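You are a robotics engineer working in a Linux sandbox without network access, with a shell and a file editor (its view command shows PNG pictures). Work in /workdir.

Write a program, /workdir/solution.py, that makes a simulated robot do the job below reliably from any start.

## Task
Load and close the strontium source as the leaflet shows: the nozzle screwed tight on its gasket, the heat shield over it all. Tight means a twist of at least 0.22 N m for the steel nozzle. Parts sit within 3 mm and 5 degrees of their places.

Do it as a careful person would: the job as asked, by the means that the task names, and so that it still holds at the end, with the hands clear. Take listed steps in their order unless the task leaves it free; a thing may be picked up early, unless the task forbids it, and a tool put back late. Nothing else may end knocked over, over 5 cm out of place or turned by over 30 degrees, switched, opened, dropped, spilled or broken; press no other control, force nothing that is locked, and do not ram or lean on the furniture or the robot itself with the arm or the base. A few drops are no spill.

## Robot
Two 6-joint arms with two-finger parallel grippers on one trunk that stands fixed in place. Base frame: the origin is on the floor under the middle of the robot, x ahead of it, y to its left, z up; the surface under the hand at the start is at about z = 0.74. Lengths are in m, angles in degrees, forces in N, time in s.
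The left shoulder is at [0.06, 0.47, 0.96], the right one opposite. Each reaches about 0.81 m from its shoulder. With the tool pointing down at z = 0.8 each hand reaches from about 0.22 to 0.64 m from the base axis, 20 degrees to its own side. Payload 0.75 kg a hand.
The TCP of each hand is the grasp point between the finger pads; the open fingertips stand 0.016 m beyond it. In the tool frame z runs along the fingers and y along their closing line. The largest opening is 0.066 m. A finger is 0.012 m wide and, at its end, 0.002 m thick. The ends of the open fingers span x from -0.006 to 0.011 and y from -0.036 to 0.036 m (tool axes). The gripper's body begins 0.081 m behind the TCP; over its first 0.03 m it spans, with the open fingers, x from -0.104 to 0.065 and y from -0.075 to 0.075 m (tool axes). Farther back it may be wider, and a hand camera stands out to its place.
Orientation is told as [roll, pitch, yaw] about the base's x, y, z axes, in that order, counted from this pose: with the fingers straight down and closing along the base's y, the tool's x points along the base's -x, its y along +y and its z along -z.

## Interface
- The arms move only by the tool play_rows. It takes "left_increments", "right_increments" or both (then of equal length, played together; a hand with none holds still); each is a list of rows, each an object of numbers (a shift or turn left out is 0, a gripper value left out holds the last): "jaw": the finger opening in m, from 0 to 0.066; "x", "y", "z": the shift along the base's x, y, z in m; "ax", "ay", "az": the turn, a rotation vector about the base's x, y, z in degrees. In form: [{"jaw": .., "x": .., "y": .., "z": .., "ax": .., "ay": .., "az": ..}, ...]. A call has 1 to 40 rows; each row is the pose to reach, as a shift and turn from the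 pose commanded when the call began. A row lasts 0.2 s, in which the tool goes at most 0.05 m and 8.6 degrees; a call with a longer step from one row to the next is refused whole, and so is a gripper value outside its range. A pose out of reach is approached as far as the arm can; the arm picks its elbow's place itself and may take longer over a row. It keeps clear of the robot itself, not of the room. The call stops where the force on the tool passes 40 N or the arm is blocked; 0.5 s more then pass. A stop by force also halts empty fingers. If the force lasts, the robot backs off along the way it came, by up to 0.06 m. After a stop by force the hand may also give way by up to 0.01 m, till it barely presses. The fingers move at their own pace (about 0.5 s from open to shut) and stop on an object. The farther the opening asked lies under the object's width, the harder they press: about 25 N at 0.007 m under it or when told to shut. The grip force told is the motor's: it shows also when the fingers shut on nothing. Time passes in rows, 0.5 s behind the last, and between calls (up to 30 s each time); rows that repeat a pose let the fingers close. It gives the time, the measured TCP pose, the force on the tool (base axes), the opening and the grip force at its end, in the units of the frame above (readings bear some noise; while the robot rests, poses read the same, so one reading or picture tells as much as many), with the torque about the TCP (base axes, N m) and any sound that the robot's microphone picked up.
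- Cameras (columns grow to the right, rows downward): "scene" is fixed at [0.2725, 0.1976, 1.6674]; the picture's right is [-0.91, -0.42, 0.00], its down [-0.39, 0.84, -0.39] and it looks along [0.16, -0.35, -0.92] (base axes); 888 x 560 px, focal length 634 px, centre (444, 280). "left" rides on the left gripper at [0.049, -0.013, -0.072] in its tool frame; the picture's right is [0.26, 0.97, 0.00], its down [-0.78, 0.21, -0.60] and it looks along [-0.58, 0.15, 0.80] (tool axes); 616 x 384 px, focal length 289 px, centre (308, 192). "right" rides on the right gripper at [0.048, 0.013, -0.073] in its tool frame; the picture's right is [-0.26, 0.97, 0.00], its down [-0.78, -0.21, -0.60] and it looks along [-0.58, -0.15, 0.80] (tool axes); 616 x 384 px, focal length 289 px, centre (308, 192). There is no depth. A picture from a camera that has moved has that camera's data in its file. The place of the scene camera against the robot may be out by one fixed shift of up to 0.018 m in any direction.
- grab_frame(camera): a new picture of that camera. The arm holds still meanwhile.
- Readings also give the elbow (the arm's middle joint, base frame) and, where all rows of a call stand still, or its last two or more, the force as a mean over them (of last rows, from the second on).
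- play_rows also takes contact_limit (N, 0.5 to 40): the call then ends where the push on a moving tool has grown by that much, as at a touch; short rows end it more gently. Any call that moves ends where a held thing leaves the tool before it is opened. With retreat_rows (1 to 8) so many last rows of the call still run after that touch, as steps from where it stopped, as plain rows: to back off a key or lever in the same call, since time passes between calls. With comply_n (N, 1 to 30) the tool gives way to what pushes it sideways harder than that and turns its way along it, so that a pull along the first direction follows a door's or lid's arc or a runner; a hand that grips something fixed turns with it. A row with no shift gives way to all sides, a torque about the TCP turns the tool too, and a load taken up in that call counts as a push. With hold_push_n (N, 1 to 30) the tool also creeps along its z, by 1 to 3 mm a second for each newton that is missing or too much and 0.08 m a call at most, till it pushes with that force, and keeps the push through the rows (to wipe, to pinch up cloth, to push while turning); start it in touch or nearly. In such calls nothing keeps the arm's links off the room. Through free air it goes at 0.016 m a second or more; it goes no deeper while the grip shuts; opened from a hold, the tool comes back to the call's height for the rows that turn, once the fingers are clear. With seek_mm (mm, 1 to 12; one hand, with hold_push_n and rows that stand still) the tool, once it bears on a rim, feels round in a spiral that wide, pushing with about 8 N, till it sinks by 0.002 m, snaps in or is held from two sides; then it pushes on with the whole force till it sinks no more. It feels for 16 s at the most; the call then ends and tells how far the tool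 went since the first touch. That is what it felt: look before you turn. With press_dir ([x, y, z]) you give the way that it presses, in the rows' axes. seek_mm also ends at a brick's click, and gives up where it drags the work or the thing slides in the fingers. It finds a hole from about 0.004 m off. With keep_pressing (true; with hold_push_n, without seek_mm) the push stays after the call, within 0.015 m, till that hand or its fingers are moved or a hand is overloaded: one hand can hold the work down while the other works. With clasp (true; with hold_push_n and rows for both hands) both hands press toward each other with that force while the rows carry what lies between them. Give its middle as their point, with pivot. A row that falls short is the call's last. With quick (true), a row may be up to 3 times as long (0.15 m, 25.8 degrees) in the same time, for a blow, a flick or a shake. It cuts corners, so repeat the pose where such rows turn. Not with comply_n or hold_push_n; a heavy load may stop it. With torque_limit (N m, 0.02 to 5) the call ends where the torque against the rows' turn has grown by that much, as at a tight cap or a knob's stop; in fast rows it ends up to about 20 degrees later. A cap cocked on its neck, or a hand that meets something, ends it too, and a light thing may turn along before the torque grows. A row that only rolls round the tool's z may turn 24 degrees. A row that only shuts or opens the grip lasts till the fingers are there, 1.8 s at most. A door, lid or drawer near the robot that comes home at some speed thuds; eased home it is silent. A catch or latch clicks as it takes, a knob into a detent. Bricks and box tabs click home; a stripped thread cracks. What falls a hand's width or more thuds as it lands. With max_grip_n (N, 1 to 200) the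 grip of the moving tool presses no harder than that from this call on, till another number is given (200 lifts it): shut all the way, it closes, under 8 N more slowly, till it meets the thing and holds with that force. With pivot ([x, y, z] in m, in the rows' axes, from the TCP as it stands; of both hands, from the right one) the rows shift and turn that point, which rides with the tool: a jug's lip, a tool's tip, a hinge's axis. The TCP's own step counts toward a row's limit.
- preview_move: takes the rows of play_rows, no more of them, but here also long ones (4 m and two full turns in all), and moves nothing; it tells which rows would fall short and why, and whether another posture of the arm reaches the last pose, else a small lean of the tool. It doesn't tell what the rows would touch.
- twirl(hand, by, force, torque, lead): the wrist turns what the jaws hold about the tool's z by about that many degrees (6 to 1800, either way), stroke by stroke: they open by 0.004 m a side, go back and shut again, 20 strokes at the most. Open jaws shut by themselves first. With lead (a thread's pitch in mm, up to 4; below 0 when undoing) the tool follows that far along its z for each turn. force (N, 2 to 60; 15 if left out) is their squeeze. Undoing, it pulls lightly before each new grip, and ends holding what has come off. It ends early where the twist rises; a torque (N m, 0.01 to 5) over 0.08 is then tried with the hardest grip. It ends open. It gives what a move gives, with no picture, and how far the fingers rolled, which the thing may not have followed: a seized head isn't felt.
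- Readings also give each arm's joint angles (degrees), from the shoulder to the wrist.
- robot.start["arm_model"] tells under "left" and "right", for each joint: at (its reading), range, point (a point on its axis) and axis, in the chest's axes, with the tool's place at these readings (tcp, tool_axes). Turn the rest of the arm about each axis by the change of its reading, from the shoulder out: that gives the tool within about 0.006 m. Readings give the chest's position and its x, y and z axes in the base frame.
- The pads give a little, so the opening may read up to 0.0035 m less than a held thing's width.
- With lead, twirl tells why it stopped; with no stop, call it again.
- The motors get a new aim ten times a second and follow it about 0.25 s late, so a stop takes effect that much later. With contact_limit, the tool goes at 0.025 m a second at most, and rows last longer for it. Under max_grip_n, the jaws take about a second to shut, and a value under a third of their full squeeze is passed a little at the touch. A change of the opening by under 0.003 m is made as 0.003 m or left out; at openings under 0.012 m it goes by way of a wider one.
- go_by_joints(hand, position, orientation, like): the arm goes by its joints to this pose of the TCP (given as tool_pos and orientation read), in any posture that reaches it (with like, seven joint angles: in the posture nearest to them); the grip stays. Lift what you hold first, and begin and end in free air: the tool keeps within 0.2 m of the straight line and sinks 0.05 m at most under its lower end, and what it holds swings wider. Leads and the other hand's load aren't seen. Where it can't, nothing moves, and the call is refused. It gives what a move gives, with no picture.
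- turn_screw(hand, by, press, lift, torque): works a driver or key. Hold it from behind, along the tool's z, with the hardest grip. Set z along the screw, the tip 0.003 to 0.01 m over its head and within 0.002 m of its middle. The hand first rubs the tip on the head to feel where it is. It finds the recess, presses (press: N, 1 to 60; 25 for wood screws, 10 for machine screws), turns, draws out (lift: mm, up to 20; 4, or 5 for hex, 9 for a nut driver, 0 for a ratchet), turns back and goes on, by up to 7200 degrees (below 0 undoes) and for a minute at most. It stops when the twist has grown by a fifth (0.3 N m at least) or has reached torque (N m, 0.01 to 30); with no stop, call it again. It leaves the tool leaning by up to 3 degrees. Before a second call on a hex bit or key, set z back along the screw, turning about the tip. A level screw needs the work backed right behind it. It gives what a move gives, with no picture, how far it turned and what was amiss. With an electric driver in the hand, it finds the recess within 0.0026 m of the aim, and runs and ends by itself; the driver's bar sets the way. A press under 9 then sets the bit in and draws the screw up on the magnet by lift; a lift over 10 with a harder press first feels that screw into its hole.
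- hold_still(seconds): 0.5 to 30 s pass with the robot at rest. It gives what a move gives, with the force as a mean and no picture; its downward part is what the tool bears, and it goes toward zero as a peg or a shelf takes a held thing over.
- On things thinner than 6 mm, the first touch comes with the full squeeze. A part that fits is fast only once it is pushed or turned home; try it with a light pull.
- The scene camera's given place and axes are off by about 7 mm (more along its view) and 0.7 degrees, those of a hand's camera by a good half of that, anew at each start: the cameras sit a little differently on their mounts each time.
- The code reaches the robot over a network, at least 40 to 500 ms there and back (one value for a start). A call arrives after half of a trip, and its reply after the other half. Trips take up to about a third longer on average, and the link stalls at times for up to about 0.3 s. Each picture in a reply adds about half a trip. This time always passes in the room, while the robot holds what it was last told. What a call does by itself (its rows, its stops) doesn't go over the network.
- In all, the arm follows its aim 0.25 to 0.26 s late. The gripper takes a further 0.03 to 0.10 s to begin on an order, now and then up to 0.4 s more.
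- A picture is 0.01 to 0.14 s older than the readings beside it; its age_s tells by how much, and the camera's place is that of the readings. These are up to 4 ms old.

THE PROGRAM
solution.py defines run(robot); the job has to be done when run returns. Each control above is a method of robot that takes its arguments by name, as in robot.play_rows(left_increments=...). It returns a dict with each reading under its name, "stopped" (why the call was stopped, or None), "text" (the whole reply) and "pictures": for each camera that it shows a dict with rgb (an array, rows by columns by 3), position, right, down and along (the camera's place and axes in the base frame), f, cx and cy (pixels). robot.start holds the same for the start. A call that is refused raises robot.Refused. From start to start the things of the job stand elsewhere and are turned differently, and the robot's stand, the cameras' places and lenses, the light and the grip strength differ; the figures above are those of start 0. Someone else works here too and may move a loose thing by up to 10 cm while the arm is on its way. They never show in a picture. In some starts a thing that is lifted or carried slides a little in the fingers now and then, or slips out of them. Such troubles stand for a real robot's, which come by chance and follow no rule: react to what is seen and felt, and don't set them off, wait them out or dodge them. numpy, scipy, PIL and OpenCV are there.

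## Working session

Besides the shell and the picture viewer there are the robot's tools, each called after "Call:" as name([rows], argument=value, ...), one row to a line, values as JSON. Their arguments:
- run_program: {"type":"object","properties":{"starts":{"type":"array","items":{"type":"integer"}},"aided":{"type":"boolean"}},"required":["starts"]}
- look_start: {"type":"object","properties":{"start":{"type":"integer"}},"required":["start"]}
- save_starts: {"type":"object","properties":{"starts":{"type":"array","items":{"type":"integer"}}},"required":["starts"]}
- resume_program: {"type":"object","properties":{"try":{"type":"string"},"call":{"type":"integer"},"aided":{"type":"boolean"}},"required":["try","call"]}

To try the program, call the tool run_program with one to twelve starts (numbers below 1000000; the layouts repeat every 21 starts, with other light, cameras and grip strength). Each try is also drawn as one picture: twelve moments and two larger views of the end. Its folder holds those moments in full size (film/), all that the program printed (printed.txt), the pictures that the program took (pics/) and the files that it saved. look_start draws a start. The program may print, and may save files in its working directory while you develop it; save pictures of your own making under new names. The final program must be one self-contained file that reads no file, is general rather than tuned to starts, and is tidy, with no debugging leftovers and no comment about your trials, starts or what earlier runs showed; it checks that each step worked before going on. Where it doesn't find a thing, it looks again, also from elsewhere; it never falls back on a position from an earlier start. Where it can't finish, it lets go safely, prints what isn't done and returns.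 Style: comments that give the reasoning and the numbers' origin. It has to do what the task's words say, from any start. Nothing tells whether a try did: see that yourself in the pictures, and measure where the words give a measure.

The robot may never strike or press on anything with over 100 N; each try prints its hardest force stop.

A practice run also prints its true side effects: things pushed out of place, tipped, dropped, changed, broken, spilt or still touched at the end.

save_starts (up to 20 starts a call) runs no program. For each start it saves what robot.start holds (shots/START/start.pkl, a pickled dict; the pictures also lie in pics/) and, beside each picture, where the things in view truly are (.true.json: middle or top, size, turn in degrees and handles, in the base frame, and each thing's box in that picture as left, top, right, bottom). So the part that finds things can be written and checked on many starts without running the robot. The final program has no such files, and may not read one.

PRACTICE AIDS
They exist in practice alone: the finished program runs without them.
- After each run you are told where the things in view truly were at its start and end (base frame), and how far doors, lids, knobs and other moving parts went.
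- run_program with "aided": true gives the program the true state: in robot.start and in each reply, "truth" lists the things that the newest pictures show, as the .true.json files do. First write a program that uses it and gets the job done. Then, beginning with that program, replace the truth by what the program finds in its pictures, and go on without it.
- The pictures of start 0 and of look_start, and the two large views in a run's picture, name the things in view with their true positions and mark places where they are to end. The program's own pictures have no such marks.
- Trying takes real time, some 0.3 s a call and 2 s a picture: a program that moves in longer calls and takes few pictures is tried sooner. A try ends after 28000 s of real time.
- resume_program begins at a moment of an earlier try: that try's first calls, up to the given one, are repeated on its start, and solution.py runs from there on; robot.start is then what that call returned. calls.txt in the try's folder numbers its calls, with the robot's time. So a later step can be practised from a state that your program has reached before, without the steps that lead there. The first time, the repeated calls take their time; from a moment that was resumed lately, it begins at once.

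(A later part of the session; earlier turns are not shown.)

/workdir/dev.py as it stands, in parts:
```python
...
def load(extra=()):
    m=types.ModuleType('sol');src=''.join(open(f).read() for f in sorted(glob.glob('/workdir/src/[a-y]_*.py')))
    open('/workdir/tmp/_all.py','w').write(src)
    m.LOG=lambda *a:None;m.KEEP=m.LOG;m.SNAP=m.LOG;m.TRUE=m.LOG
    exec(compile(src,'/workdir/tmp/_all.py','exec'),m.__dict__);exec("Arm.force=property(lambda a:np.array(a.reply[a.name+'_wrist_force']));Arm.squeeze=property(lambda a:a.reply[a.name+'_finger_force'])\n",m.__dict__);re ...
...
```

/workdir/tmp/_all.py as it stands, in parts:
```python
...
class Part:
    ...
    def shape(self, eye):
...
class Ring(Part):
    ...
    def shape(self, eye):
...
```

```bash
cd /workdir; sed -n 330,600p src/h_job.py; cat src/hook.py src/z_main.py src/z_drop.py build.sh
```

```text
            self.observe(arm, seat, tool)
            self.measure(arm)
            if alike(arm.hold, planned):
                return release
        raise Trouble("the %s cannot be seated as it is held" % arm.part.name)

    def insert(self, arm, seat):
        def upright(height):
            """The tool's pose that holds the part upright over its seat."""
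            return frame(seat.at(height), righted(arm.pose @ arm.hold)[:3, :3]) @ invert(arm.hold)

        release, planned = self.present(arm, seat), arm.hold
        arm.move([upright(seat.clear + 0.015), upright(seat.gate + 8 * MM)], 3 * MM, rest=2)
        for search in SEARCH:
            pose = self.measure(arm)
            if not alike(arm.hold, planned):
                raise Trouble("the %s has shifted in the fingers" % arm.part.name)
            if tilt_of(pose) > 1.5 * DEG or norm(pose[:3, 3] - seat.at(seat.gate + 7 * MM)) > 4 * MM:
                arm.move([upright(seat.gate + 14 * MM), upright(seat.gate + 8 * MM)], 2 * MM, rest=2)
                self.measure(arm)
            arm.thread(arm.hold[:3, 3], seat.at(seat.gate) + search, 3.5 * MM)
            pose = self.measure(arm)
            off, depth = norm(pose[:2, 3] - seat.place[:2]), seat.gate - pose[2, 3]
            LOG('   off', ((pose[:2, 3] - seat.place[:2]) / MM).round(2), 'depth %.1f tilt %.1f' % (depth / MM, tilt_of(pose) / DEG))
            # A part that has caught on the rim swings in the fingers, so its middle may sink all the same.
            if depth > 2 * MM and off < 5 * MM and tilt_of(pose) < 12 * DEG:
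                break
            arm.move([shifted(arm.pose, (depth + 9 * MM) * UP)], 3 * MM, free=False)
        else:
            raise Trouble("the %s does not go in" % arm.part.name)
        for height in np.linspace(pose[2, 3], release, int(max(pose[2, 3] - release + 0.011, 0) / 0.012) + 1)[1:]:
            arm.move([upright(height)], 2.5 * MM, free=False, rest=2)
            LOG('   down', (((arm.pose @ arm.hold)[:3, 3] - seat.at(height)) / MM).round(1), 'left %.1f' % ((height - seat.place[2]) / MM), arm.force)
            if (arm.pose @ arm.hold)[2, 3] > height + 8 * MM:
                break                            # the hand wedges it in the bore; let go, it slides home
        self.let_go(arm)

    def let_go(self, arm):
        part = arm.part
        arm.relax()
        part.pose, arm.part = arm.pose @ arm.hold, None
        arm.set_jaw(part.width(arm.hold) + LEAVING_ROOM)
        arm.move([backed(arm.pose)], 0.006, free=False)

    def put_down(self, arm):
        """Put the held part on the mat, to take it afresh."""
        self.room.park(self.room.other(arm))
        tool = plan_resting(self.room, arm, self.seat_of(arm.part))
        LOG('   put down', (tool @ arm.hold)[:3, 3], 'tilt %d' % (tilt_of(tool @ arm.hold) / DEG))
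        self.room.travel(arm, shifted(tool, BACK_OFF * UP))
        arm.move([shifted(tool, 0.012 * UP)], 0.006)
        with suppress(Trouble):                  # a stop here only means that the part has met the mat early
            arm.move([shifted(tool, -1 * MM * UP)], 0.003, free=False, rest=2)
        part = arm.part
        self.let_go(arm)
        self.room.park(arm)
        part.pose = None                         # it may topple or roll, so it is looked for anew

    def inspect(self, part, seat):
        """The pose of a part that sits or sticks in its seat, seen by both hands' cameras; None if it is not there."""
        target = seat.at(max(seat.gate, seat.place[2] + part.length / 2))
        for arm in filter(parked, self.arms):
            self.room.visit(arm, target, outward(arm, target), 35 * DEG, 0.15 + 1.5 * part.radius)
        views = [self.anchored(arm.look(), part) for arm in self.arms]
        for view in views:
            KEEP('seated', view, (part.name, seat.pose))
        for low, high in ((-0.5 * MM, 1.5 * MM), (3 * MM, seat.gate - seat.place[2] + 3 * MM)):
            score, fit = fit_seated(views, part, seat, low, high)
            LOG('   inspect score %.2f share %.2f' % (score, fit.share), ((fit.place - seat.place) / MM).round(1), 'tilt %.1f' % (tilt_of(fit.pose) / DEG))
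            LOG('     truth', TRUE(part, fit.pose, self.room.source))
            if score > 0.35:                     # a part gets 0.49 or more, an empty seat 0.26 at the most
                return fit.pose
        return None

    def seat_of(self, part):
        """The depths were measured on seated parts."""
        source = self.room.source
        top, neck = source[2, 3], source[2, 3] + NECK_HEIGHT
        clear = max([neck] + [one.pose[2, 3] + one.length for one in self.seated if one is not part])
        if part in self.heaters:
            return Seat(frame(carry(source, HOLES[self.heaters.index(part)] - 32 * MM * UP)), top, clear)
        crucible = top - 20 * MM
        rim = crucible + self.crucible.length
        height, gate = {self.crucible: (crucible, neck), self.slug: (crucible + 3.5 * MM, rim), self.gasket: (neck, rim),
                        self.nozzle: (top + NOZZLE_LOOSE, neck + self.gasket.length), self.shield: (top - BODY_HEIGHT, top)}[part]
        return Seat(frame([*source[:2, 3], height]), gate, clear)

    def raise_load(self, arm, seat):
        """Draw a held part straight up, if it is in its seat or low over it."""
        place = (arm.pose @ arm.hold)[:3, 3]
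        if norm(place[:2] - seat.place[:2]) < 0.02 and place[2] < seat.clear + 0.01:
            arm.move([shifted(arm.pose, (seat.clear + 0.02 - place[2]) * UP)], 0.004, free=False)

    def take_out(self, part, seat):
        """Take up a part that sticks in its seat."""
        grasp = plan_grasp(self.room, part, seat)
        if not grasp:
            raise Trouble("no hand can take the %s out" % part.name)
        arm, tool, _ = grasp
        self.room.park(self.room.other(arm))
        self.room.travel(arm, backed(tool))
        self.pick_up(part, *grasp)
        self.raise_load(arm, seat)

    def recover(self, seat):
        """After a trouble: find out whether the part is still held, get clear and park the empty hands."""
        for arm in self.arms:
            with suppress(Trouble):
                if arm.part:
                    arm.grip(arm.part.grip_force)
                    arm.part = arm.part if arm.grips(arm.part.width(arm.hold)) else None
                if arm.part:
                    self.raise_load(arm, seat)
                else:
                    arm.set_jaw(arm.jaw or arm.width + TAKING_ROOM)
                    if arm.pose[2, 3] < seat.clear + 0.02:
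                        arm.move([backed(arm.pose)], 0.006, free=False)
                if arm.adrift or not arm.part:
                    self.room.park(arm)
        self.room.retries += 1

    def install(self, part, maybe_in=False):
        """Fetch a part, put it in and check it; after a trouble, go on from the state that things are in."""
        LOG('==', part.name)
        seat, misses, troubles = self.seat_of(part), 0, 0
        self.room.retries = 0
        for _ in range(24):
            KEEP('state', None, SNAP(self))
            arm = next((arm for arm in self.arms if arm.part), None)
            try:
                if arm is None and not maybe_in:
                    self.fetch(part, seat)
                elif arm is None:
                    part.pose, maybe_in = self.inspect(part, seat), False
                    if part.pose is not None and abs(part.pose[2, 3] - seat.place[2]) < 2.8 * MM and tilt_of(part.pose) < 5 * DEG:
                        part.pose = seat.pose
                        return self.seated.append(part)
                    if part.pose is not None:
                        print("the %s is not home and is taken out again" % part.name)
                        self.take_out(part, seat)
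                # A part that keeps missing its seat is taken afresh; not the gasket, which is hard to get off the mat.
                elif arm.part is part and (misses < 3 or part is self.gasket) \
                        and plan_seating(self.room, arm, part, arm.hold, seat)[1] is not None:
                    maybe_in, misses = True, misses + 1
                    self.insert(arm, seat)
                else:
                    maybe_in, misses = False, 0
                    self.put_down(arm)
            except Trouble as trouble:
                print(trouble)
                LOG('TROUBLE', trouble)
                maybe_in, troubles = bool(part.handled), troubles + 1
                self.recover(seat)
                if troubles > 7:
                    break
        raise Trouble("the %s could not be put in" % part.name)

    # ---- tightening the nozzle

    def stroke(self, arm, start):
        """One turning stroke from the tool's start pose. Gives the highest twist that the nozzle has borne."""
        nozzle, axis = self.nozzle, self.nozzle.pose[:3, 3]
        facing, turned, peak = outward(arm, axis) + STROKE / 2, 0, 0
        if not near(arm.pose, start, 0.03, 20 * DEG):
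            self.room.travel(arm, backed(start), jaw=nozzle.grip_width + TAKING_ROOM)
        for _ in range(2):
            if not near(arm.pose, start, 4 * MM, 4 * DEG):
                arm.move([start], 0.004, rest=2)
                arm.relax()
        arm.follow([swivelled(arm, axis, facing)], free=False)
        arm.grip(FULL_GRIP)
        LOG('   grip', arm.width, arm.squeeze, arm.force, (gap(start, arm.pose) / ([MM] * 3 + [DEG] * 3)).round(1), 'truth', TRUE(nozzle, nozzle.pose, None))
        if not arm.grips(nozzle.grip_width):
            raise Trouble("the fingers have missed the nozzle")
        arm.bear_down()                          # or the hand would lift a nozzle whose thread has not yet caught
        twist = 0
        while turned < STROKE and peak < TWIST_WANTED:
            # On the gasket the twist grows by 0.04 N m a degree, so short steps follow its first rise.
            turned += (1.5 if twist > 0.1 else 7.5) * DEG
            arm.follow([swivelled(arm, axis, facing - turned)], free=False, rest=0)
            self.twists.append(-arm.torque @ arm.pose[:3, 2])
            # Most readings are those of the free-running thread: they tell the wrist's own friction.
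            before, twist = twist, self.twists[-1] - np.clip(np.median(self.twists), 0.04, 0.12)
            peak = max(peak, (before + twist) / 2)
            LOG('        turned %.1f twist %.2f' % (turned / DEG, self.twists[-1]), arm.width, arm.force, (gap(start, arm.pose)[:3] / MM).round(1))
        LOG('   stroke %.0f peak %.2f base %.2f' % (turned / DEG, peak, np.median(self.twists)), 'truth', TRUE(nozzle, nozzle.pose, None))
        arm.relax()
        arm.set_jaw(nozzle.grip_width + TAKING_ROOM)
        arm.follow([swivelled(arm, axis, facing - angle) for angle in np.linspace(turned, 0, 8)], free=False)
        return peak

    def tighten(self):
        """Screw the nozzle down until it bears the twist at a fresh grip too, and is seen to be home."""
        room, nozzle, seat = self.room, self.nozzle, self.seat_of(self.nozzle)
        home = Seat(frame(seat.at(room.source[2, 3] + NOZZLE_HOME)), seat.gate, seat.clear)
        room.park(*self.arms)
        KEEP('state', None, SNAP(self))
        # At this height the pads lie well on the nozzle's flats, and the fingertips clear the heaters by 15 mm.
        arm, start = plan_turning(room, home.place + 26 * MM * UP)
        LOG('== tighten', arm.name, 'lean %.0f' % (180 - tilt_of(start) / DEG))
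        peaks = [0, 0]
        # The thread takes about twelve strokes.
        for _ in range(24):
            try:
                peaks.append(self.stroke(arm, start))
                if min(peaks[-2:]) > TWIST_WANTED or min(peaks[-3:]) > TWIST_ENOUGH:
                    arm.move([backed(arm.pose)], 0.006, free=False)
                    pose = self.inspect(nozzle, home)
                    if pose is None or pose[2, 3] > home.place[2] + 1.5 * MM:
                        raise Trouble("the nozzle binds before it is home")
                    nozzle.pose, self.tight = home.pose, True
                    return
            except Trouble as trouble:
                print(trouble)
                LOG('TROUBLE', trouble)
                empty = arm.width < nozzle.grip_width / 2
                self.recover(seat)
                if empty and self.inspect(nozzle, home) is None:
                    return print("the nozzle has come off")
                room.park(room.other(arm))
        raise Trouble("the nozzle could not be screwed tight")

    def seal(self):
        """Put on gasket and nozzle, and tighten. A nozzle that comes off may take the gasket with it."""
        for attempt in range(3):
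            self.install(self.gasket, maybe_in=attempt > 0)
            self.install(self.nozzle)
            self.tighten()
            if self.tight:
                return
            for part in (self.gasket, self.nozzle):
                self.seated.remove(part)
                part.pose = None
        raise Trouble("the nozzle does not stay on")

    def leave(self):
        """Put down what is still held, get the hands clear, and tell what is not done."""
        for arm in sorted(self.arms, key=lambda arm: arm.part is None):
            for self.room.retries in range(6):
                with suppress(Trouble):
                    if arm.part:
                        self.raise_load(arm, self.seat_of(arm.part))
                        self.put_down(arm)
                    self.room.park(arm)
        undone = ["the %s is not in" % part.name for part in self.parts if part not in self.seated]
        undone += [] if self.tight else ["the nozzle is not tight"]
        print("Not done: %s." % ", ".join(undone) if undone else "The source is loaded and closed.")

import pickle as _pk,traceback as _tb
_L=[];_K=[];_CALLS=[]
np.set_printoptions(suppress=True,precision=4,linewidth=200)
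Arm.force=property(lambda a:np.array(a.reply[a.name+'_wrist_force']));Arm.squeeze=property(lambda a:a.reply[a.name+'_finger_force'])
def LOG(*a): _L.append('[%d] '%len(_CALLS)+' '.join(str(x) for x in a))
def KEEP(tag,v,extra=None):
    _K.append(dict(tag=tag,extra=extra,call=len(_CALLS),**({} if v is None else dict(pose=v.pose,arm=v.arm.name if v.arm else None,joints=getattr(v,'joints',None),width=getattr(v,'width',None),tool=getattr(v,'tool',None)))))
def SNAP(J):
    return _pk.dumps(dict(arms=[dict({k:v for k,v in vars(a).items() if k in('zero','aim','adrift','jaw','mount','given_mount','hold','home')},fr=vars(a.friction),part=a.part and a.part.name) for a in J.arms],
      parts=[dict({k:v for k,v in vars(p).items() if k in('pose','score','not_at','rests')},handled=p.handled and (None,*p.handled[1:])) for p in J.parts],block=J.room.block,source=J.room.source,leaflet=J.room.leaflet,stands={p.name:v for p,v in J.room.stands.items()},err=J.scene_error,seated=[p.name for p in J.seated]))
def TRUE(part,pose,source):
    T=[t for c in _CALLS[-2:] for t in c[2].get('truth',[]) if t['name'].endswith(part.name.split()[-1]) and 'centre' in t]
    if not T: return None
    c=carry(pose,part.length/2*UP);t=min(T[::-1],key=lambda t:round(norm(np.array(t['centre'])-c),2))
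    return 'c %s z %s tilt %s yaw %s minus fit %s'%(t['centre'],t.get('foot_top_z'),t.get('tilt'),t.get('yaw'),((np.array(t['centre'])-c)/MM).round(1))
class _Spy:
    def __init__(s,r): s._r=r;s.start=r.start;s.Refused=r.Refused
    def __getattr__(s,n):
        f=getattr(s._r,n)
        def g(**k):
            o=f(**k)
            q=dict(o)
            if 'pictures' in q: q['pictures']={c:{**p,'rgb':cv2.imencode('.png',p['rgb'])[1]} for c,p in q['pictures'].items()}
            _CALLS.append((n,k,q));return o
        return g
_run=run
def run(robot):
    try: _run(_Spy(robot))
    except Exception: print(_tb.format_exc()[-200:]);LOG(_tb.format_exc())
    finally:
        open('log.txt','w').write('\n'.join(_L)+'\n');b=_pk.dumps((robot.start,_CALLS,_K))
        for i in range(0,len(b),15000000): open('log.pkl'+('.%d'%(i//15000000) if i else ''),'wb').write(memoryview(b)[i:i+15000000])


def run(robot):
    job = Job(robot)
    try:
        job.begin()
        for part in (*job.heaters, job.crucible, job.slug):
            job.install(part)
        job.seal()
        job.install(job.shield)
    except Trouble as trouble:
        print("Giving up: %s." % trouble)
    job.leave()


def run(robot):
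    job = Job(robot)
    try:
        job.begin()
        for part in (*job.heaters, job.crucible, job.slug):
            job.install(part)
        job.seal()
        job.install(job.shield)
    except Trouble as trouble:
        print("Giving up: %s." % trouble)
    job.leave()

_pick=Job.pick_up
def _pick_up(self,part,arm,tool,hold):
    if not hasattr(self,'_drops'):
        rng=np.random.default_rng(int(abs(sum(self.robot.start['left_joint angles'])*1000+self.robot.start['pictures']['scene']['position'][0]*1e5)))
        self._drops={n:(0 if rng.random()<.4 else rng.uniform(.15,.6)) for n,p in (('first heater',.2),('crucible',.25),('slug',.75),('gasket',.25),('nozzle',.3),('shield',.6)) if rng.random()<p}
        LOG('DROPS',self._drops)
    _pick(self,part,arm,tool,hold)
    if part.name in self._drops:
        mode=self._drops.pop(part.name);seat=self.seat_of(part);t=plan_seating(self.room,arm,part,hold,seat)[1]
        path=mode and t is not None and self.room.route(arm,arm.joints_for(shifted(t,(seat.clear+.025-(t@hold)[2,3])*UP)))
        if path:
            k=max(1,int(len(path)*mode));arm.follow(path[:k],rest=0)
            with suppress(Trouble): arm.follow(path[k:k+4] or path[-1:],jaw=arm.width+.012,rest=0)
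        LOG('DROP',part.name,mode,(arm.pose@hold)[:3,3])
        arm.set_jaw(arm.width+0.006)
        raise Trouble('staged drop of the '+part.name)
Job.pick_up=_pick_up
#!/bin/sh
cd /workdir; cat src/[a-y]_*.py src/$1.py src/hook.py > solution.py; python3 -c "import ast;ast.parse(open('solution.py').read())"
```

```bash
cd /workdir; cat src/e_parts.py
```

```text
# ------------------------------------------------------------------- parts

# The point between the finger pads that is laid on a part's axis: their middle, 4 mm behind the tips.
PINCH = np.array([4.4, 0, 11]) * MM
# The value of max_grip_n that lifts the limit. Nozzle, shield and gasket get it; the slim parts need only 15 N.
FULL_GRIP = 200


class Part:
    """A turned part. Its frame lies in the middle of the end that goes down, with z along its axis.

    sections: (from, to, radius, colour) in mm, measured in calibrated close-ups.
    rings: further circles on its ends, as (height, radius).
    hold: (height, width) of the place where the fingers take it.
    rest: how it is laid out for the job, as (height over the mat, whether it lies).
    """

    least_score = 0.4                            # of a close fit: a part gets 0.47 or more, other things less

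    def __init__(self, name, sections, rings, hold, rest=(0, False)):
        self.name = name
        self.sections = [(low * MM, high * MM, radius * MM, colour) for low, high, radius, colour in sections]
        self.rings = np.array(rings).reshape(-1, 2) * MM
        self.grip_height, self.grip_width = np.array(hold) * MM
        self.length = self.sections[-1][1]
        self.barrel, self.off_axis = self.length, 0      # how far apart its end faces are, and where they are pinched
        self.radius = max(section[2] for section in self.sections)
        self.key = max(self.sections, key=lambda section: section[2])     # the stoutest section
        # The colour that must not be round it: most parts have the mat there, gasket and slug their black stands.
        self.apart = self.key[3] if self.key[3] in ("copper", "olive") else "bare"
        self.grip_force = FULL_GRIP if self.radius > 12 * MM else 15
        self.rests = {rest}                      # all the ways in which it may be resting
        self.pose = None                         # where it was last seen at rest
        self.score = 0                           # how well the scene camera made it out there
        self.not_at = []                         # places where a close look did not find it
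        self.handled = None                      # (scene view, its middle, its extent) before the fingers were at it

    def handle(self, scene):
        """Once the fingers have been at it, it may also stand or lie on the mat."""
        self.handled, self.not_at = (scene, self.middle(self.pose), self.radius + self.length / 2), []
        self.rests |= {(0, False), (0, self.length > self.radius)}

    def dismiss(self):
        """Something else was taken for it, or it has been moved: it is to be looked for elsewhere."""
        self.not_at.append(self.middle(self.pose))
        self.pose = None

    def middle(self, pose):
        """The middle of the stoutest section."""
        return carry(pose, (self.key[0] + self.key[1]) / 2 * UP)

    def attitudes(self, lying):
        """The poses in which it stands or lies at the origin."""
        return [self.lying(azimuth) for azimuth in np.arange(0, 360, 15) * DEG] if lying else [np.eye(4)]

    def lying(self, azimuth):
        """Its pose when it lies at the origin with its upper end toward the azimuth."""
        return frame(self.radius * UP, about_z(azimuth) @ about_y(np.pi / 2)) @ frame(-self.middle(np.eye(4)))

    def hold(self, lean):
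        """Its pose in the tool frame when the fingers take it at this lean from its axis."""
        return invert(frame(self.grip_height * UP, tool_axes(0, lean)) @ frame(-PINCH))

    def spare_holds(self):
        """Further holds, which only serve to get it out of a tight place where it lies:
        elsewhere along its barrel, or by the barrel's end faces."""
        holds = [self.hold(lean) @ frame((self.grip_height - height) * UP) for lean in np.arange(-135, 136, 15) * DEG
                 for height in np.linspace(max(0.7 * self.radius, 5 * MM), self.barrel - 5 * MM, 4)]
        holds += [invert(frame([self.off_axis, 0, self.barrel / 2], about_y(-np.pi / 2) @ about_z(roll)) @ frame(-PINCH))
                  for roll in (-np.pi / 2, np.pi / 2)]
        return [hold for hold in holds if tilt_of(self.pose) > 45 * DEG and self.width(hold) < OPEN - 10 * MM]

    def width(self, hold):
        """The fingers' opening at this hold; their pads reach 5 mm to either side of the pinch."""
        if abs(hold[1, 2]) > 0.7:
            return self.barrel
        height = carry(invert(hold), PINCH)[2]
        return 2 * min(self.sections, key=lambda section: (max(section[0] - height, height - section[1], 5 * MM), -section[2]))[2]

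    def hides(self, points, eye):
        return np.any([behind(points, eye, radius - 0.1 * MM, low + 0.05 * MM, high - 0.05 * MM)
                       for low, high, radius, _ in self.sections], axis=0)

    def shape(self, eye):
        rows = [circle(height * UP, radius, 20) for height, radius in self.rings]
        for low, high, radius, colour in self.sections:
            change = WARM if colour in ("red", "copper") else ANY
            count = int(np.clip(radius / (0.35 * MM), 10, 50))
            rows += [circle(low * UP, radius, count), circle(high * UP, radius, count, change),
                     flanks(eye, radius, low, high, int(np.clip((high - low) / (2 * MM), 1, 20)), change)]
        rows = np.vstack(rows)
        return rows[~self.hides(rows[:, :3], eye)]

    def paint(self, eye, pixel):
        """Groups of points (points, colour, weight) that should show a colour, or with a weight below 0 should not."""
        groups, (_, _, _, main) = [], self.key
        for low, high, radius, colour in self.sections:
            side = np.vstack([circle((low + (high - low) * share) * UP, radius, 12) for share in (0.2, 0.5, 0.8)])
            points = [side[(unit(eye - side[:, :3]) * side[:, 6:9]).sum(1) > 0.3, :3]]
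            for height in (low, high):
                inner = max([ring for at, ring in self.rings if at == height], default=0.4 * radius)
                points.append(circle(height * UP, (inner + radius) / 2, 12)[:, :3])
            points = np.vstack(points)
            points = points[~self.hides(points, eye)]
            if len(points) > 3:
                groups.append((points, colour, 1.0 if colour == main else 0.3))
        rows = self.shape(eye)[::2]
        sight = unit(rows[:, :3] - eye)
        points = rows[:, :3] + unit(np.cross(sight, np.cross(rows[:, 6:9], sight))) * max(3 * pixel, 0.25 * self.radius)
        points = points[~self.hides(2 * points - eye, eye)]
        total = sum(weight for _, _, weight in groups)
        groups = [(points, colour, weight / total) for points, colour, weight in groups] + [(points, self.apart, -1.5)]
        # Only the brass tip tells the nozzle's two ends apart: it must show at one, and not at the other.
        for low, high, radius, colour in self.sections:
            if colour == "brass":
                for weight, heights in ((1, np.linspace(low, high, 3)), (-1, self.key[1] - np.linspace(low, high, 3) + 1 * MM)):
                    points = np.vstack([circle(height * UP, 0.6 * radius, 6)[:, :3] for height in heights])
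                    shown = ~behind(points, eye, self.key[2], *self.key[:2])
                    groups.append((points[shown], colour, 0.7 * weight * shown.mean()))
        return groups

    def candidates(self, view, centre, reach, lying, allowed):
        """Places on the level of the centre, within its reach, where the part may stand or lie."""
        low, high, radius, colour = self.key
        lift = (radius if lying else max(high - radius, (low + high) / 2)) * UP
        return [place - lift for place in spots(view, (colour, self.apart), radius, centre + lift, reach, allowed)]

    def credit(self, views, pose):
        """How far a fit of its outline at this pose is to be believed."""
        return 1

    def snagged(self):
        """Its attitudes when it sticks on the way into its seat."""
        return [np.eye(4)]

    def balls(self):
        """Balls (place, radius) that fill the part."""
        return np.array([[0, 0, height, radius] for low, high, radius, _ in self.sections
                         for height in np.linspace(min(low + radius, (low + high) / 2), max(high - radius, (low + high) / 2), 3)])

    def posts(self):
        """Upright cylinders (x, y, radius, top) that cover the part where it stands or lies."""
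        if self.pose[2, 2] > 0.9:
            return [[*self.pose[:2, 3], radius, self.pose[2, 3] + high] for _, high, radius, _ in self.sections]
        return [[*carry(self.pose, ball[:3])[:2], ball[3], carry(self.pose, ball[:3])[2] + ball[3]] for ball in self.balls()]


class Crucible(Part):
    """Its outline is the same both ways round; only the bore tells its ends apart."""

    def credit(self, views, pose):
        """A missing bore costs a pose some edges anyway. A bore that shows at the closed end must count against it too."""
        bore, shares = circle((0, 0, 0), self.rings[0, 1], 20), [0]
        for view in views:
            _, pixels, normals, changes = outline(view, lambda eye: bore, pose)
            if unit(view.eye - pose[:3, 3]) @ pose[:3, 2] < -0.5 and len(pixels) > 10:
                shares.append(find_edges(view, pixels, normals, changes, 1.5)[1].mean())
        return 1 - 0.25 * max(shares)


class Slug(Part):
    """It stands in a hole of the loading block, so it may also land on top of that."""

    def handle(self, scene):
        super().handle(scene)
        self.rests |= {(BLOCK[2], False), (BLOCK[2], True)}


class Nozzle(Part):
    """It lies on its side, so a neighbour may leave no room for a finger beside its middle."""

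    def __init__(self, *arguments):
        super().__init__(*arguments)
        # The barrel ends at the brass tip, and fingers on its end faces have to stay 5 mm short of that.
        self.barrel, self.off_axis = self.sections[-1][0], 13.5 * MM

    def hold(self, lean):
        """Heavy and stout as it is, the fingertips reach 3 mm farther past its widest."""
        return shifted(super().hold(lean), -3 * MM * UP)


class Shield(Part):
    """Its polished wall mirrors the mat, so it is told by its outline, its bright lid and its dark bore and mouth."""

    def paint(self, eye, pixel):
        (wall, _, _), *_, (around, _, _) = super().paint(eye, pixel)
        mouth = np.vstack([circle((0, 0, 0), radius * MM, 14)[:, :3] for radius in (22, 32)])
        lid, bore = mouth + self.key[1] * UP, circle(self.length * UP, 4 * MM, 6)[:, :3]
        end = [(mouth, "black", 0.7)] if eye[2] < 0 else [(lid[~self.hides(lid, eye)], "steel", 0.4), (bore, "black", 0.3)]
        return [(wall, "steel", 0.3), (around, "bare", -0.7)] + end

    def candidates(self, view, centre, reach, lying, allowed):
        if lying:
            return super().candidates(view, centre, reach, lying, allowed)
        grain, found = view.grain(2.0), []
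        for tile in grid(reach, 0.08) + centre:  # within a tile it looks much the same
            shifts = grid(0.06, 5 * MM)
            shifts = shifts[(np.abs(shifts) < 0.042).all(1) & allowed(tile + shifts + self.key[1] * UP)]
            if len(shifts):
                scores = likeness(view, self, frame(tile), shifts) + 2 * edge_scores(view, self.shape, frame(tile), shifts, grain)
                found.append(np.c_[tile + shifts, scores])
        found = np.vstack(found + [np.r_[centre, -np.inf]])
        return found[peaks(found[:, :3], found[:, 3], 0.04, 6), :3]


class Ring(Part):
    """A flat ring. Its edges are rounded, so only its outer and inner silhouettes are sharp."""

    least_score = 0.55                           # it gets over 0.65, but other round things up to 0.5

    def shape(self, eye):
        rows = []
        for radius, side in ((self.radius, 1), (self.rings[0, 1], -1)):
            wall = circle((0, 0, 0), radius, 40)
            wall[:, 6:9] *= side
            facing = ((eye - wall[:, :3]) * wall[:, 6:9]).sum(1) > 0
            wall[:, 2] = np.where(facing == (eye[2] > 0), 0, self.length)
            rows.append(wall)
        return np.vstack(rows)

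    def credit(self, views, pose):
        """The steel neck has the same outline, so a pose counts only as far as copper shows there.
        Glare tells nothing either way."""
        points = carry(pose, circle(self.length / 2 * UP, (self.radius + self.rings[0, 1]) / 2, 48)[:, :3])
        over = points + 3 * MM * UP              # a false fit sinks into the neck, which would hide the points themselves
        orange, dull = (sum(view.pick(view.project(points[view.shows(over)]), view.colours[colour]).sum() for view in views)
                        for colour in ("orange", "dull"))
        return min((orange + 5) / (orange + dull + 5) / 0.75, 1)

    def snagged(self):
        """Its attitudes when it may hang on the crucible's rim, which it does at up to 30 degrees."""
        return [np.eye(4)] + [frame(axes=turn(tilt * level(azimuth)))
                              for tilt in (14 * DEG, 28 * DEG) for azimuth in np.arange(0, 360, 20) * DEG]


class Plate:
    """A flat rectangle of one colour, given by its middle and half of each side."""

    def __init__(self, middle, half_width, half_length, colour, margin):
        self.middle, self.halves = np.array(middle), np.array([half_width, half_length])
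        self.colour, self.margin = colour, margin

    def shape(self, eye):
        along = np.linspace(-0.9, 0.9, 14)[:, None]
        return np.vstack([edge(self.middle + side * out + along * run, unit(run), unit(side * out), ANY)
                          for out, run in (self.halves, self.halves[::-1]) for side in (-1, 1)])

    def paint(self, eye, pixel):
        rows = self.shape(eye)
        return [(rows[:, :3] + side * self.margin * rows[:, 6:9], self.colour, weight)
                for side, weight in ((-0.6, 1.0), (1.0, -1.0))]


# The leaflet is a card tent: half its depth, half its length and its height. Its frame lies on the table
# under the ridge, with x pointing away from the robot; the lower half of its front is looked for.
LEAFLET = np.array([0.0965, 0.21, 0.265])
LEAFLET_FRONT = Plate(LEAFLET * [-0.75, 0, 0.25], LEAFLET * [0.25, 0, 0.25], LEAFLET * [0, 1, 0], "bare", 0.012)
# The loading block: half its length, half its width and its height; and where the slug stands in it.
BLOCK, SLUG_HOLE = np.array([(76, 21, 22), (57, 0, 4)]) * MM
BLOCK_TOP = Plate(BLOCK * [0, 0, 1], BLOCK * [0, 1, 0], BLOCK * [1, 0, 0], "black", 0.012)
# The gasket lies 18 mm over the table on the shoulder of its peg.
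PEG, PEG_SHOULDER = Part("peg", [(0, 4.5, 24, "black"), (4.5, 18, 11.3, "black")], [], (0, 0)), 18 * MM


def likeness(view, thing, pose, shifts, grain=None):
    """For each shift of the pose, how well the picture's colours, and its edges if given, fit the thing (to 1)."""
    scores = np.zeros(len(shifts))
    for points, colour, weight in thing.paint(carry(invert(pose), view.eye), norm(pose[:3, 3] - view.eye) / view.focal):
        if len(points):
            scores += weight * view.pick(view.project(carry(pose, points) + shifts[:, None]), view.colours[colour]).mean(1)
    return scores if grain is None else (scores + edge_scores(view, thing.shape, pose, shifts, grain)) / 2


def spots(view, colours, size, centre, reach, allowed):
    """The places, on the level of the centre, where a patch of this radius and the first colour stands out
    most from the second colour."""
    line = np.arange(-reach, reach, size / 3)
    places = np.stack(np.meshgrid(line, line, [0.0]), -1)[:, :, 0] + centre
    inner, outer = (view.pick(view.project(places), view.colours[colour]).astype(np.float32) for colour in colours)
    contrast = (cv2.GaussianBlur((inner + outer) / 2, (0, 0), 1.8) - cv2.GaussianBlur(outer, (0, 0), 5)).ravel()
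    places = places.reshape(-1, 3)
    kept = np.flatnonzero((contrast > 0.03) & (norm(places - centre) < reach))
    kept = [index for batch in np.array_split(kept, len(kept) // 5000 + 1) for index in batch[allowed(places[batch])]]
    return places[kept][peaks(places[kept], contrast[kept], 1.5 * size, 16)] if kept else []


def best_match(view, thing, poses, reach, grain):
    """The best (score, pose) of a thing within a level shift of one of these poses."""
    found = []
    for pose in poses:
        shifts = grid(reach, reach / 4)
        scores = likeness(view, thing, pose, shifts)
        found.append((scores.max(), shifted(pose, shifts[scores.argmax()])))
    finer = []
    for _, pose in sorted(found, key=lambda match: -match[0])[:4]:
        shifts = grid(reach / 2, reach / 12)
        scores = likeness(view, thing, pose, shifts, grain)
        finer.append((scores.max(), shifted(pose, shifts[scores.argmax()])))
    return max(finer, key=lambda match: match[0])


def find_part(view, part, centre, reach, lying, allowed):
    """Matches (score, pose) of a part that stands or lies on the level of the centre."""
    attitudes = part.attitudes(lying)
    grain = view.grain(np.clip(0.08 * part.radius / norm(centre - view.eye) * view.focal, 1, 2.5))
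    return [best_match(view, part, [shifted(pose, place) for pose in attitudes], 0.5 * part.radius + 3 * MM, grain)
            for place in part.candidates(view, centre, reach, lying, allowed)]


def best_fit(views, part, poses, shifts, spread, possible=None):
    """The best (score, fit) of a part in close views, starting from these poses and shifts.

    spread: a function that gives the covariance of a pose.
    possible: for a part at rest, a function that tells whether it can have a pose. Only such a part
    has the mat behind it, so only then do the colours count.
    The score is the mean of the likeness and the fit's share.
    """
    grains = [view.grain(2.0) for view in views]

    def likings(pose, shifts):
        """The scores by the edges alone, and by edges and colours."""
        edges = np.mean([edge_scores(view, part.shape, pose, shifts, grain) for view, grain in zip(views, grains)], axis=0)
        if not possible:
            return [edges]
        # Some lights make a stand look like its part, so the colours can only speak for a pose, not against it.
        return [edges, (edges + np.mean([np.maximum(likeness(view, part, pose, shifts), 0) for view in views], axis=0)) / 2]

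    def allowed(pose):
        return not possible or possible(pose)

    def credit(pose):
        return allowed(pose) * part.credit(views, pose)

    starts = []
    for scores in np.swapaxes([likings(pose, shifts) for pose in poses], 0, 1):
        found = [(row[index], shifted(pose, shifts[index])) for pose, row in zip(poses, scores) for index in peaks(shifts, row, 4 * MM, 4)]
        found = sorted(found, key=lambda match: -match[0] * allowed(match[1]))[:60]
        starts += [pose for _, pose in sorted(found, key=lambda match: -match[0] * credit(match[1]))[:8]]
    fits = [fit_shape(views, part.shape, pose, spread(pose)) for pose in starts]
    # A pose that is mostly hidden must not win with the few edges that it has left.
    enough = 1 + 0.8 * np.median([sum(len(outline(view, part.shape, pose)[0]) for view in views) for pose in poses])
    scores = [(fit.share + likings(fit.pose, np.zeros((1, 3)))[-1][0]) / 2 * min(fit.count / enough, 1) * credit(fit.pose) for fit in fits]
    return max(scores), fits[np.argmax(scores)]


def fit_resting(views, room, part, place, reach):
    """The (score, fit) of a part whose middle lies within a level shift of a place, in any way that it may rest."""
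    poses = [shifted(pose, [*(place - part.middle(pose))[:2], TABLE + height])
             for height, lying in part.rests for pose in part.attitudes(lying)]

    def spread(pose):
        swing = 8 * DEG if tilt_of(pose) > 45 * DEG else 0.1 * DEG
        return spread_about(pose, frame(part.middle(pose)), [5 * MM, 5 * MM, 1.2 * MM, 0.3 * DEG, 0.3 * DEG, swing])

    pixel = norm(place - views[-1].eye) / views[-1].focal
    return best_fit(views, part, poses, grid(reach, (3 if len(poses) < 5 else 5) * pixel), spread, partial(room.bears, part))


def fit_held(views, part, hold, slide, swing):
    """The (score, fit) of a part in the hand whose camera took the last view.

    Midway between the fingers, it may slide along their faces and swing about their closing line.
    """
    tool = views[-1].tool
    pinch, hold = tool @ frame(PINCH), shifted(hold, carry(hold, part.grip_height * UP) * [0, -1, 0])
    poses = [pinch @ frame(axes=about_y(angle)) @ frame(-PINCH) @ hold for angle in np.arange(-swing, swing + DEG, 3 * DEG)]
    shifts = grid(slide, 1.2 * MM)[:, [0, 2, 1]] @ tool[:3, :3].T
    sigmas = [4 * MM, 0.8 * MM, 4 * MM, 2 * DEG, 6 * DEG, 2 * DEG]
    return best_fit(views, part, poses, shifts, lambda pose: spread_about(pose, pinch, sigmas))


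def fit_seated(views, part, seat, low, high):
    """The (score, fit) of a part that sticks in its seat, between these heights over its proper place."""
    middle = (low + high) / 2
    poses = [shifted(seat.pose, middle * UP) @ attitude for attitude in (part.snagged() if low > 0 else [np.eye(4)])]
    # The fit of the flat gasket at home must keep its height, or it sinks onto the lines of the thread below.
    height = 2 * MM if low > 0 else min(2 * MM, part.length / 5)
    gate, sigmas = frame(seat.at(seat.gate)), [0.5 * MM, 0.5 * MM, height, 2 * DEG, 2 * DEG, 0.1 * DEG]
    return best_fit(views, part, poses, np.outer(np.arange(low, high + MM / 2, MM) - middle, UP),
                    lambda pose: spread_about(pose, gate, sigmas))


def find_leaflet(view, source):
    """It stands behind the source and faces the robot, give or take 30 degrees."""
    shifts, found = grid(0.24, 0.008), []
    for angle in np.arange(-30, 31, 3) * DEG:
        pose = frame([source[0, 3] + 0.28, source[1, 3], TABLE], about_z(angle))
        scores = likeness(view, LEAFLET_FRONT, pose, shifts)
        found.append((scores.max(), shifted(pose, shifts[scores.argmax()])))
    pose = max(found, key=lambda match: match[0])[1]
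    return best_match(view, LEAFLET_FRONT, [pose @ frame(axes=about_z(k * DEG)) for k in (-2, -1, 0, 1, 2)], 0.012, view.grain(1.5))


def find_block(view, slug, centre, reach, allowed):
    """The loading block's (score, pose), turned so that the slug is at the end that its x axis points to."""
    grain, turns = view.grain(1.2), [about_z(angle) for angle in np.arange(0, 180, 6) * DEG]
    matches = [best_match(view, BLOCK_TOP, [frame(place - BLOCK_TOP.middle, axes) for axes in turns], 0.035, grain)
               for place in spots(view, ("black", "bare"), 0.035, centre + BLOCK_TOP.middle, reach, allowed)]
    if not matches:
        return 0, None
    score, pose = max(matches, key=lambda match: match[0])
    score, pose = best_match(view, BLOCK_TOP, [pose @ frame(axes=about_z(k * DEG)) for k in (-3, -1, 1, 3)], 0.012, grain)
    ends = [pose, pose @ frame(axes=about_z(np.pi))]
    return score, max(ends, key=lambda end: best_match(view, slug, [end @ frame(SLUG_HOLE)], 0.008, grain)[0])


def make_parts():
    heater = [(0, 32, 3.75, "steel"), (32, 47, 6, "red")]
    return [Part("first heater", heater, [], (40, 12)),
            Part("second heater", heater, [], (40, 12)),
            Crucible("crucible", [(0, 47.3, 9, "white")], [(47.3, 6.1)], (41, 18)),
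            Slug("slug", [(0, 53.2, 5.9, "olive")], [(54.2, 4.9)], (48, 12), (SLUG_HOLE[2], False)),
            Ring("gasket", [(0, 1.7, 13.25, "copper")], [(1.7, 9.55), (0, 9.55)], (1.5, 26.5), (PEG_SHOULDER, False)),
            Nozzle("nozzle", [(0, 37, 17.5, "steel"), (39.2, 44, 4.4, "brass")], [(0, 13.6), (10.3, 17.5), (39.2, 15.6)],
                   (28, 35), (0, True)),
            Shield("shield", [(0, 92.5, 38.2, "steel"), (92.5, 115, 14, "steel")], [(115, 8.8)], (103, 28))]
```

```bash
cd /workdir; ls runs | grep 025; cat runs/025_start114/printed.txt | tail -20; tail -60 runs/025_start114/calls.txt | cut -c1-200; cat tmp/rp.py tmp/ed.py tmp/pics.py tmp/scn.py
```

```text
025_start113
025_start114
025_start115
025_start116
025_start117
025_start118
025_start119
025_start120
025_start121
025_start122
025_start124
025_start127
staged drop of the first heater
the left arm did not finish a move: stopped in row 1 (left hand): the held thing left the tool; the commanded pose is now the measured one
solution.py:152: RuntimeWarning: invalid value encountered in arccos
  rise = np.arccos((UPPER_ARM ** 2 + span ** 2 - FOREARM ** 2) / (2 * UPPER_ARM * span))
solution.py:153: RuntimeWarning: invalid value encountered in arccos
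  bend = np.arccos((UPPER_ARM ** 2 + FOREARM ** 2 - span ** 2) / (2 * UPPER_ARM * FOREARM))
the right camera cannot make out the source
staged drop of the gasket
386 786.2 s grab_frame
387 791.0 s play_rows
388 791.1 s grab_frame
389 797.6 s play_rows
390 797.7 s grab_frame
391 803.3 s play_rows
392 803.4 s grab_frame
393 807.0 s play_rows
394 807.1 s grab_frame
395 810.0 s play_rows
396 812.7 s play_rows
397 813.9 s play_rows
398 815.1 s play_rows
399 817.1 s play_rows
400 819.0 s play_rows
401 821.7 s play_rows
402 823.9 s play_rows
403 825.7 s play_rows
404 826.6 s play_rows
405 827.8 s play_rows
406 830.4 s play_rows
407 835.1 s play_rows
408 835.2 s grab_frame
409 843.1 s play_rows
410 843.2 s grab_frame
411 848.2 s play_rows
412 848.3 s grab_frame
413 852.0 s play_rows
414 852.2 s grab_frame
415 855.3 s play_rows
416 857.7 s play_rows
417 859.0 s play_rows
418 861.1 s play_rows
419 862.9 s play_rows
420 865.7 s play_rows
421 867.9 s play_rows
422 869.7 s play_rows
423 870.6 s play_rows
424 871.8 s play_rows
425 874.4 s play_rows
426 879.3 s play_rows
427 879.4 s grab_frame
428 887.7 s play_rows
429 887.8 s grab_frame
430 892.6 s play_rows
431 892.7 s grab_frame
432 896.4 s play_rows
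433 896.5 s grab_frame
434 899.5 s play_rows
435 902.1 s play_rows
436 903.4 s play_rows
437 905.4 s play_rows
438 907.2 s play_rows
439 909.7 s play_rows
440 912.4 s play_rows
441 914.2 s play_rows
442 915.1 s play_rows
443 916.4 s play_rows
444 919.6 s play_rows
445 924.5 s play_rows
"""Rebuild a Job at a call of a logged run (state from the last snapshot)."""
import sys,time; sys.path.insert(0,'/workdir')
from dev import *
m=load();np.set_printoptions(suppress=True,precision=2,linewidth=200)
MM,DEG,UP=m.MM,m.DEG,m.UP
class R: pass
def restore(m,J,st):
    P={p.name:p for p in J.parts}
    for a,x in zip(J.arms,st['arms']):
        for k in('zero','aim','jaw','mount','given_mount','hold'): setattr(a,k,x[k])
        a.home=x.get('home',m.PARKED[a.name]);a.adrift=x.get('adrift',True);'adrift' in x and vars(a.friction).update(x['fr']);a.part=P.get(x['part'])
    for p,x in zip(J.parts,st['parts']): vars(p).update(x)
    J.room.source,J.room.leaflet,J.scene_error=st['source'],st['leaflet'],st['err']
    J.room.block=st.get('block',np.eye(4));J.room.stands={P[k]:v for k,v in st['stands'].items()};J.seated=[P[k] for k in st['seated']]
def job_at(s,c,K,call):
    r=R();r.start=s;J=m.Job(r)
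    S=[k for k in K if k['tag']=='state'];S=[k for k in S if k['call']<=call] or S[:1]
    restore(m,J,pickle.loads(S[-1]['extra']))
    o=next(o for _,_,o in c[call-1::-1] if 'left_width' in o)
    for a in J.arms: a.take(o)
    J.A={a.name:a for a in J.arms};J.P={p.name:p for p in J.parts}
    return J
def kept_view(J,c,k):
    n=max(i+1 for i in range(k['call']) if c[i][0]=='grab_frame' and c[i][1]['camera']==k['arm'])
    v=viewof(m,J.A,c,n);J.A[k['arm']].joints=v.joints.copy();return v.moved(k['pose']@m.invert(v.pose))
def truths(c,call,part):
    return [t for x in c[max(call-2,0):call] for t in x[2].get('truth',[]) if t['name'].endswith(part.name.split()[-1]) and 'centre' in t][::-1]
def world_off(J):
    y=J.room.source[1,3];return np.array([.475,min([.165,.065,.015,-.085,-.035,.115,-.135,-.185,.215],key=lambda v:abs(v-y)),.8145])-J.room.source[:3,3]
RUNS=sorted(f.split("/")[-2] for f in glob.glob("/workdir/runs/0[1-9]*/log.pkl") if "016_" not in f and "011_" not in f and "013_" not in f)
def sub(f, a, b, n=1):
    p='/workdir/src/'+f; s=open(p).read()
    assert s.count(a)>=1, ('missing', a[:60])
    assert n!=1 or s.count(a)==1, ('many', a[:60])
    open(p,'w').write(s.replace(a,b))
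def between(f, a, z, b):
    p='/workdir/src/'+f; s=open(p).read()
    i=s.index(a); j=s.index(z,i)
    open(p,'w').write(s[:i]+b+s[j:])
from rp import *
import cv2
ims=[]
for a in sys.argv[2:]:
    run,call=a.split(':');s,c,K=runlog(run)
    for n,p in c[int(call)-1][2]['pictures'].items():
        im=p['rgb'] if p['rgb'].ndim==3 else cv2.imdecode(p['rgb'],1)
        z=np.zeros((560,888,3),np.uint8);z[:im.shape[0],:im.shape[1]]=im[:560,:888];cv2.putText(z,a+' '+n,(3,14),0,.5,(255,0,0));ims.append(z)
        print(a,n,p['position'],p['along'],p['f'])
sheet(ims,int(sys.argv[1]))
"""scn.py RUN:CALL:x:y ... crops of the first scene picture at/after a call round a place"""
from rp import *
ims=[]
for a in sys.argv[1:]:
    run,call,x,y=a.split(':');s,c,K=runlog(run)
    n=next(i+1 for i in range(int(call)-1,len(c)) if c[i][0]=='grab_frame' and c[i][1]['camera']=='scene')
    v=m.View(picture(c,n));ctr=v.project(np.array([float(x),float(y),.75]));w=int(.3/m.norm(v.eye-[.5,0,.75])*v.focal)
    im=cv2.resize(cv2.getRectSubPix(picture(c,n)['rgb'][...,::-1].copy(),(w,w),tuple(map(float,ctr))),(400,400),interpolation=cv2.INTER_CUBIC)
    cv2.putText(im,'%s:%d'%(run[9:],n),(3,14),0,.5,(0,255,255),1);ims.append(im)
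sheet(ims,min(3,len(ims)))
```

```bash
cd /workdir; ls runs/025_start114 runs/025_start114/pics | tail -50 | tr '\n' ' '; cat tmp/lay.py; cat dev.py; ls runs | grep -E "start(9|30|51|72|93|114|135)$"
```

```text
393_left.json 393_left.png 394_right.json 394_right.png 397_scene.json 397_scene.png 399_right.json 399_right.png 401_right.json 401_right.png 403_scene.json 403_scene.png 405_right.json 405_right.png 407_right.json 407_right.png 409_right.json 409_right.png 423_scene.json 423_scene.png 425_left.json 425_left.png 427_scene.json 427_scene.png 429_left.json 429_left.png 431_scene.json 431_scene.png 433_right.json 433_right.png 435_right.json 435_right.png 437_right.json 437_right.png 452_scene.json 452_scene.png 454_right.json 454_right.png 456_right.json 456_right.png 458_right.json 458_right.png 472_scene.json 472_scene.png 474_right.json 474_right.png 476_right.json 476_right.png 478_right.json 478_right.png """Rooms of the 21 layouts from the truth."""
from rp import *
import json,os
def build_layouts():
    L={}
    for i in range(21):
        T={}
        for j in (i,i+21):
            for f in glob.glob(f'/workdir/shots/{j}/pics/*.true.json'):
                for t in json.load(open(f))['things']:
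                    if 'centre' in t: T[t['name'],tuple(t['centre'])]=t
        for r in glob.glob('/workdir/runs/01[27]_*/log.pkl'):
            if int(r.split('start')[1].split('/')[0])%21==i:
                s,c,K=runlog(r.split('/')[-2])
                for o in c[:6]:
                    for t in o[2].get('truth',[]):
                        if 'centre' in t: T[t['name'],tuple(t['centre'])]=t
        s=pickle.load(open(f'/workdir/shots/{i}/start.pkl','rb'));v=m.View(s['pictures']['scene'])
        S=m.source_from_above(v)[0];y=min([.165,.065,.015,-.085,-.035,.115,-.135,-.185,.215],key=lambda v:abs(v-S[1,3]))
        off=np.array([.475,y,.8145])-S[:3,3];leaf=m.shifted(m.find_leaflet(v,S)[1],off*[1,1,0])
        L[i]=dict(T=list(T.values()),source=m.frame([.475,y,.8145]),leaflet=leaf)
        print(i,y,leaf[:2,3],round(m.bearing(leaf[:3,0])/DEG),[(t['centre'][:2],t['yaw']+90) for t in T.values() if 'leaflet' in t['name']],sorted({t['name'].split()[-1] for t in T.values()}))
    pickle.dump(L,open('lay.pkl','wb'))
def lying_at(p,C,yaw): return m.frame([C[0],C[1],m.TABLE+p.radius],m.about_z(yaw*DEG+np.pi)@m.about_y(np.pi/2))@m.frame(-UP*p.length/2)
def room_of(i,upto='nozzle'):
    L=pickle.load(open('lay.pkl','rb'))[i];r=R();r.start=pickle.load(open(f'/workdir/shots/{i}/start.pkl','rb'));J=m.Job(r)
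    J.room.source,J.room.leaflet=L['source'],L['leaflet'];J.P={p.name:p for p in J.parts};hs=0
    for a in J.arms: a.home=m.PARKED[a.name];a.joints=a.joints_for(m.PARKED[a.name])
    for t in L['T']:
        n=t['name'].split()[-1];C=np.array(t['centre'])
        if n=='block': J.room.stands[J.slug]=[[*(C+m.level(t['yaw']*DEG)*x)[:2],24*MM,m.TABLE+22*MM] for x in np.linspace(-60,60,6)*MM]
        if n=='heater' and hs<2: p=J.parts[hs];hs+=1
        elif n in J.P: p=J.P[n]
        else: continue
        J.note(p,lying_at(p,C,t['yaw']) if n=='nozzle' else m.frame([*C[:2],m.TABLE+next(iter(p.rests))[0]]))
    for p in J.parts:
        if p.name==upto: break
        p.pose=J.seat_of(p).pose;J.seated.append(p)
    return J
if __name__=='__main__': build_layouts()
import sys,glob,pickle,types
def load(extra=()):
    m=types.ModuleType('sol');src=''.join(open(f).read() for f in sorted(glob.glob('/workdir/src/[a-y]_*.py')))
    open('/workdir/tmp/_all.py','w').write(src)
    m.LOG=lambda *a:None;m.KEEP=m.LOG;m.SNAP=m.LOG;m.TRUE=m.LOG
    exec(compile(src,'/workdir/tmp/_all.py','exec'),m.__dict__);exec("Arm.force=property(lambda a:np.array(a.reply[a.name+'_wrist_force']));Arm.squeeze=property(lambda a:a.reply[a.name+'_finger_force'])\n",m.__dict__);return m
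import cv2,numpy as np
def runlog(d):
    start,calls,keep=pickle.loads(b''.join(open(f,'rb').read() for f in sorted(glob.glob(f'/workdir/runs/{d}/log.pkl*'))))
    return start,calls,keep
def picture(calls,n):
    p=dict(next(iter(calls[n-1][2]['pictures'].values())));p['rgb']=cv2.imdecode(p['rgb'],1);return p
def sheet(ims,cols,path='/workdir/tmp/a.png'):
    ims=list(ims)
    while len(ims)%cols: ims.append(np.zeros_like(ims[0]))
    cv2.imwrite(path,np.vstack([np.hstack(ims[k:k+cols]) for k in range(0,len(ims),cols)]))
class _R: pass
def fakearms(m,start):
    r=_R();r.start=start;return {n:m.Arm(r,n) for n in m.SIDE}
def viewof(m,A,calls,n):
    """view of call n (1-based count as in KEEP)"""
    cam=calls[n-1][1]['camera'];p=picture(calls,n)
    if cam not in A: return m.View(p)
    A[cam].width=next(o[cam+'_width'] for _,_,o in calls[n-1::-1] if cam+'_width' in o)
    return m.View(p,A[cam])
def overlay(m,v,items,box=None,zoom=2,mask=False,gamma=1.):
    """items: (shape,pose) ; box=(cx,cy,w,h)"""
    im=(np.clip(v.rgb[...,::-1]/255,0,1)**gamma*255).astype(np.uint8)
    if mask: im[(v.mask>0)&(cv2.erode(v.mask,np.ones((3,3),np.uint8))==0)]=(255,0,255)
    cx,cy,w,h=box or (im.shape[1]/2,im.shape[0]/2,im.shape[1],im.shape[0]);x0,y0=int(cx-w/2),int(cy-h/2)
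    z=cv2.warpAffine(im,np.array([[zoom,0,(.5-x0)*zoom-.5],[0,zoom,(.5-y0)*zoom-.5]],float),(int(w*zoom),int(h*zoom)),flags=cv2.INTER_CUBIC)
    for k,(sh,P) in enumerate(items):
        for p in m.outline(v,sh,P)[1]: cv2.circle(z,tuple(np.round((p+.5-[x0,y0])*zoom-.5).astype(int).tolist()),1,[(255,255,0),(0,255,255),(255,0,255)][k%3],-1)
    return z
015_start9
017_start9
018_start9
022_start9
025_start114
```

```bash
cd /workdir/tmp; python3 - <<'E'
import cv2,numpy as np
fs=['397_scene','423_scene','431_scene','452_scene','472_scene','474_right']
ims=[]
for f in fs:
    im=cv2.imread(f'/workdir/runs/025_start114/pics/{f}.png');z=np.zeros((560,888,3),np.uint8);z[:im.shape[0],:im.shape[1]]=im[:560,:888];cv2.putText(z,f,(3,14),0,.6,(0,0,255),2);ims.append(cv2.resize(z,None,fx=.75,fy=.75,interpolation=cv2.INTER_AREA))
cv2.imwrite('a.png',np.vstack([np.hstack(ims[k:k+2]) for k in (0,2,4)]))
E
python3 - <<'E'
import pickle
L=pickle.load(open('/workdir/tmp/lay.pkl','rb'))[9]
print(L['source'][:3,3],L['leaflet'][:3,3])
for t in L['T']: print(t['name'],t['centre'],t.get('yaw'),t.get('size'))
E
```

```text
[0.475  0.115  0.8145] [0.701 0.076 0.74 ]
cartridge heater [0.384, 0.381, 0.763] 160.0 [0.012, 0.012, 0.047]
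cartridge heater [0.471, 0.288, 0.763] -138.0 [0.012, 0.012, 0.047]
white crucible [0.373, 0.099, 0.764] 159.0 [0.018, 0.018, 0.047]
strontium slug [0.384, 0.215, 0.771] -72.0 [0.012, 0.012, 0.054]
nozzle gasket [0.403, -0.014, 0.759] -87.0 [0.027, 0.027, 0.002]
heat shield [0.504, -0.082, 0.797] 28.0 [0.076, 0.076, 0.115]
steel nozzle [0.431, -0.185, 0.757] -178.0 [0.035, 0.035, 0.044]
gasket peg [0.403, -0.014, 0.751] -87.0 [0.048, 0.048, 0.022]
loading block [0.367, 0.269, 0.751] -72.0 [0.152, 0.042, 0.022]
blue plug [0.481, -0.262, 0.746] -90.0 [0.013, 0.013, 0.048]
blue patch lead [0.371, -0.295, 0.743] None None
blue plug [0.481, -0.328, 0.746] -90.0 [0.013, 0.013, 0.048]
source leaflet [0.701, 0.076, 0.873] -89.0 [0.42, 0.193, 0.265]
yellow plug [0.481, -0.403, 0.746] -90.0 [0.013, 0.013, 0.048]
```

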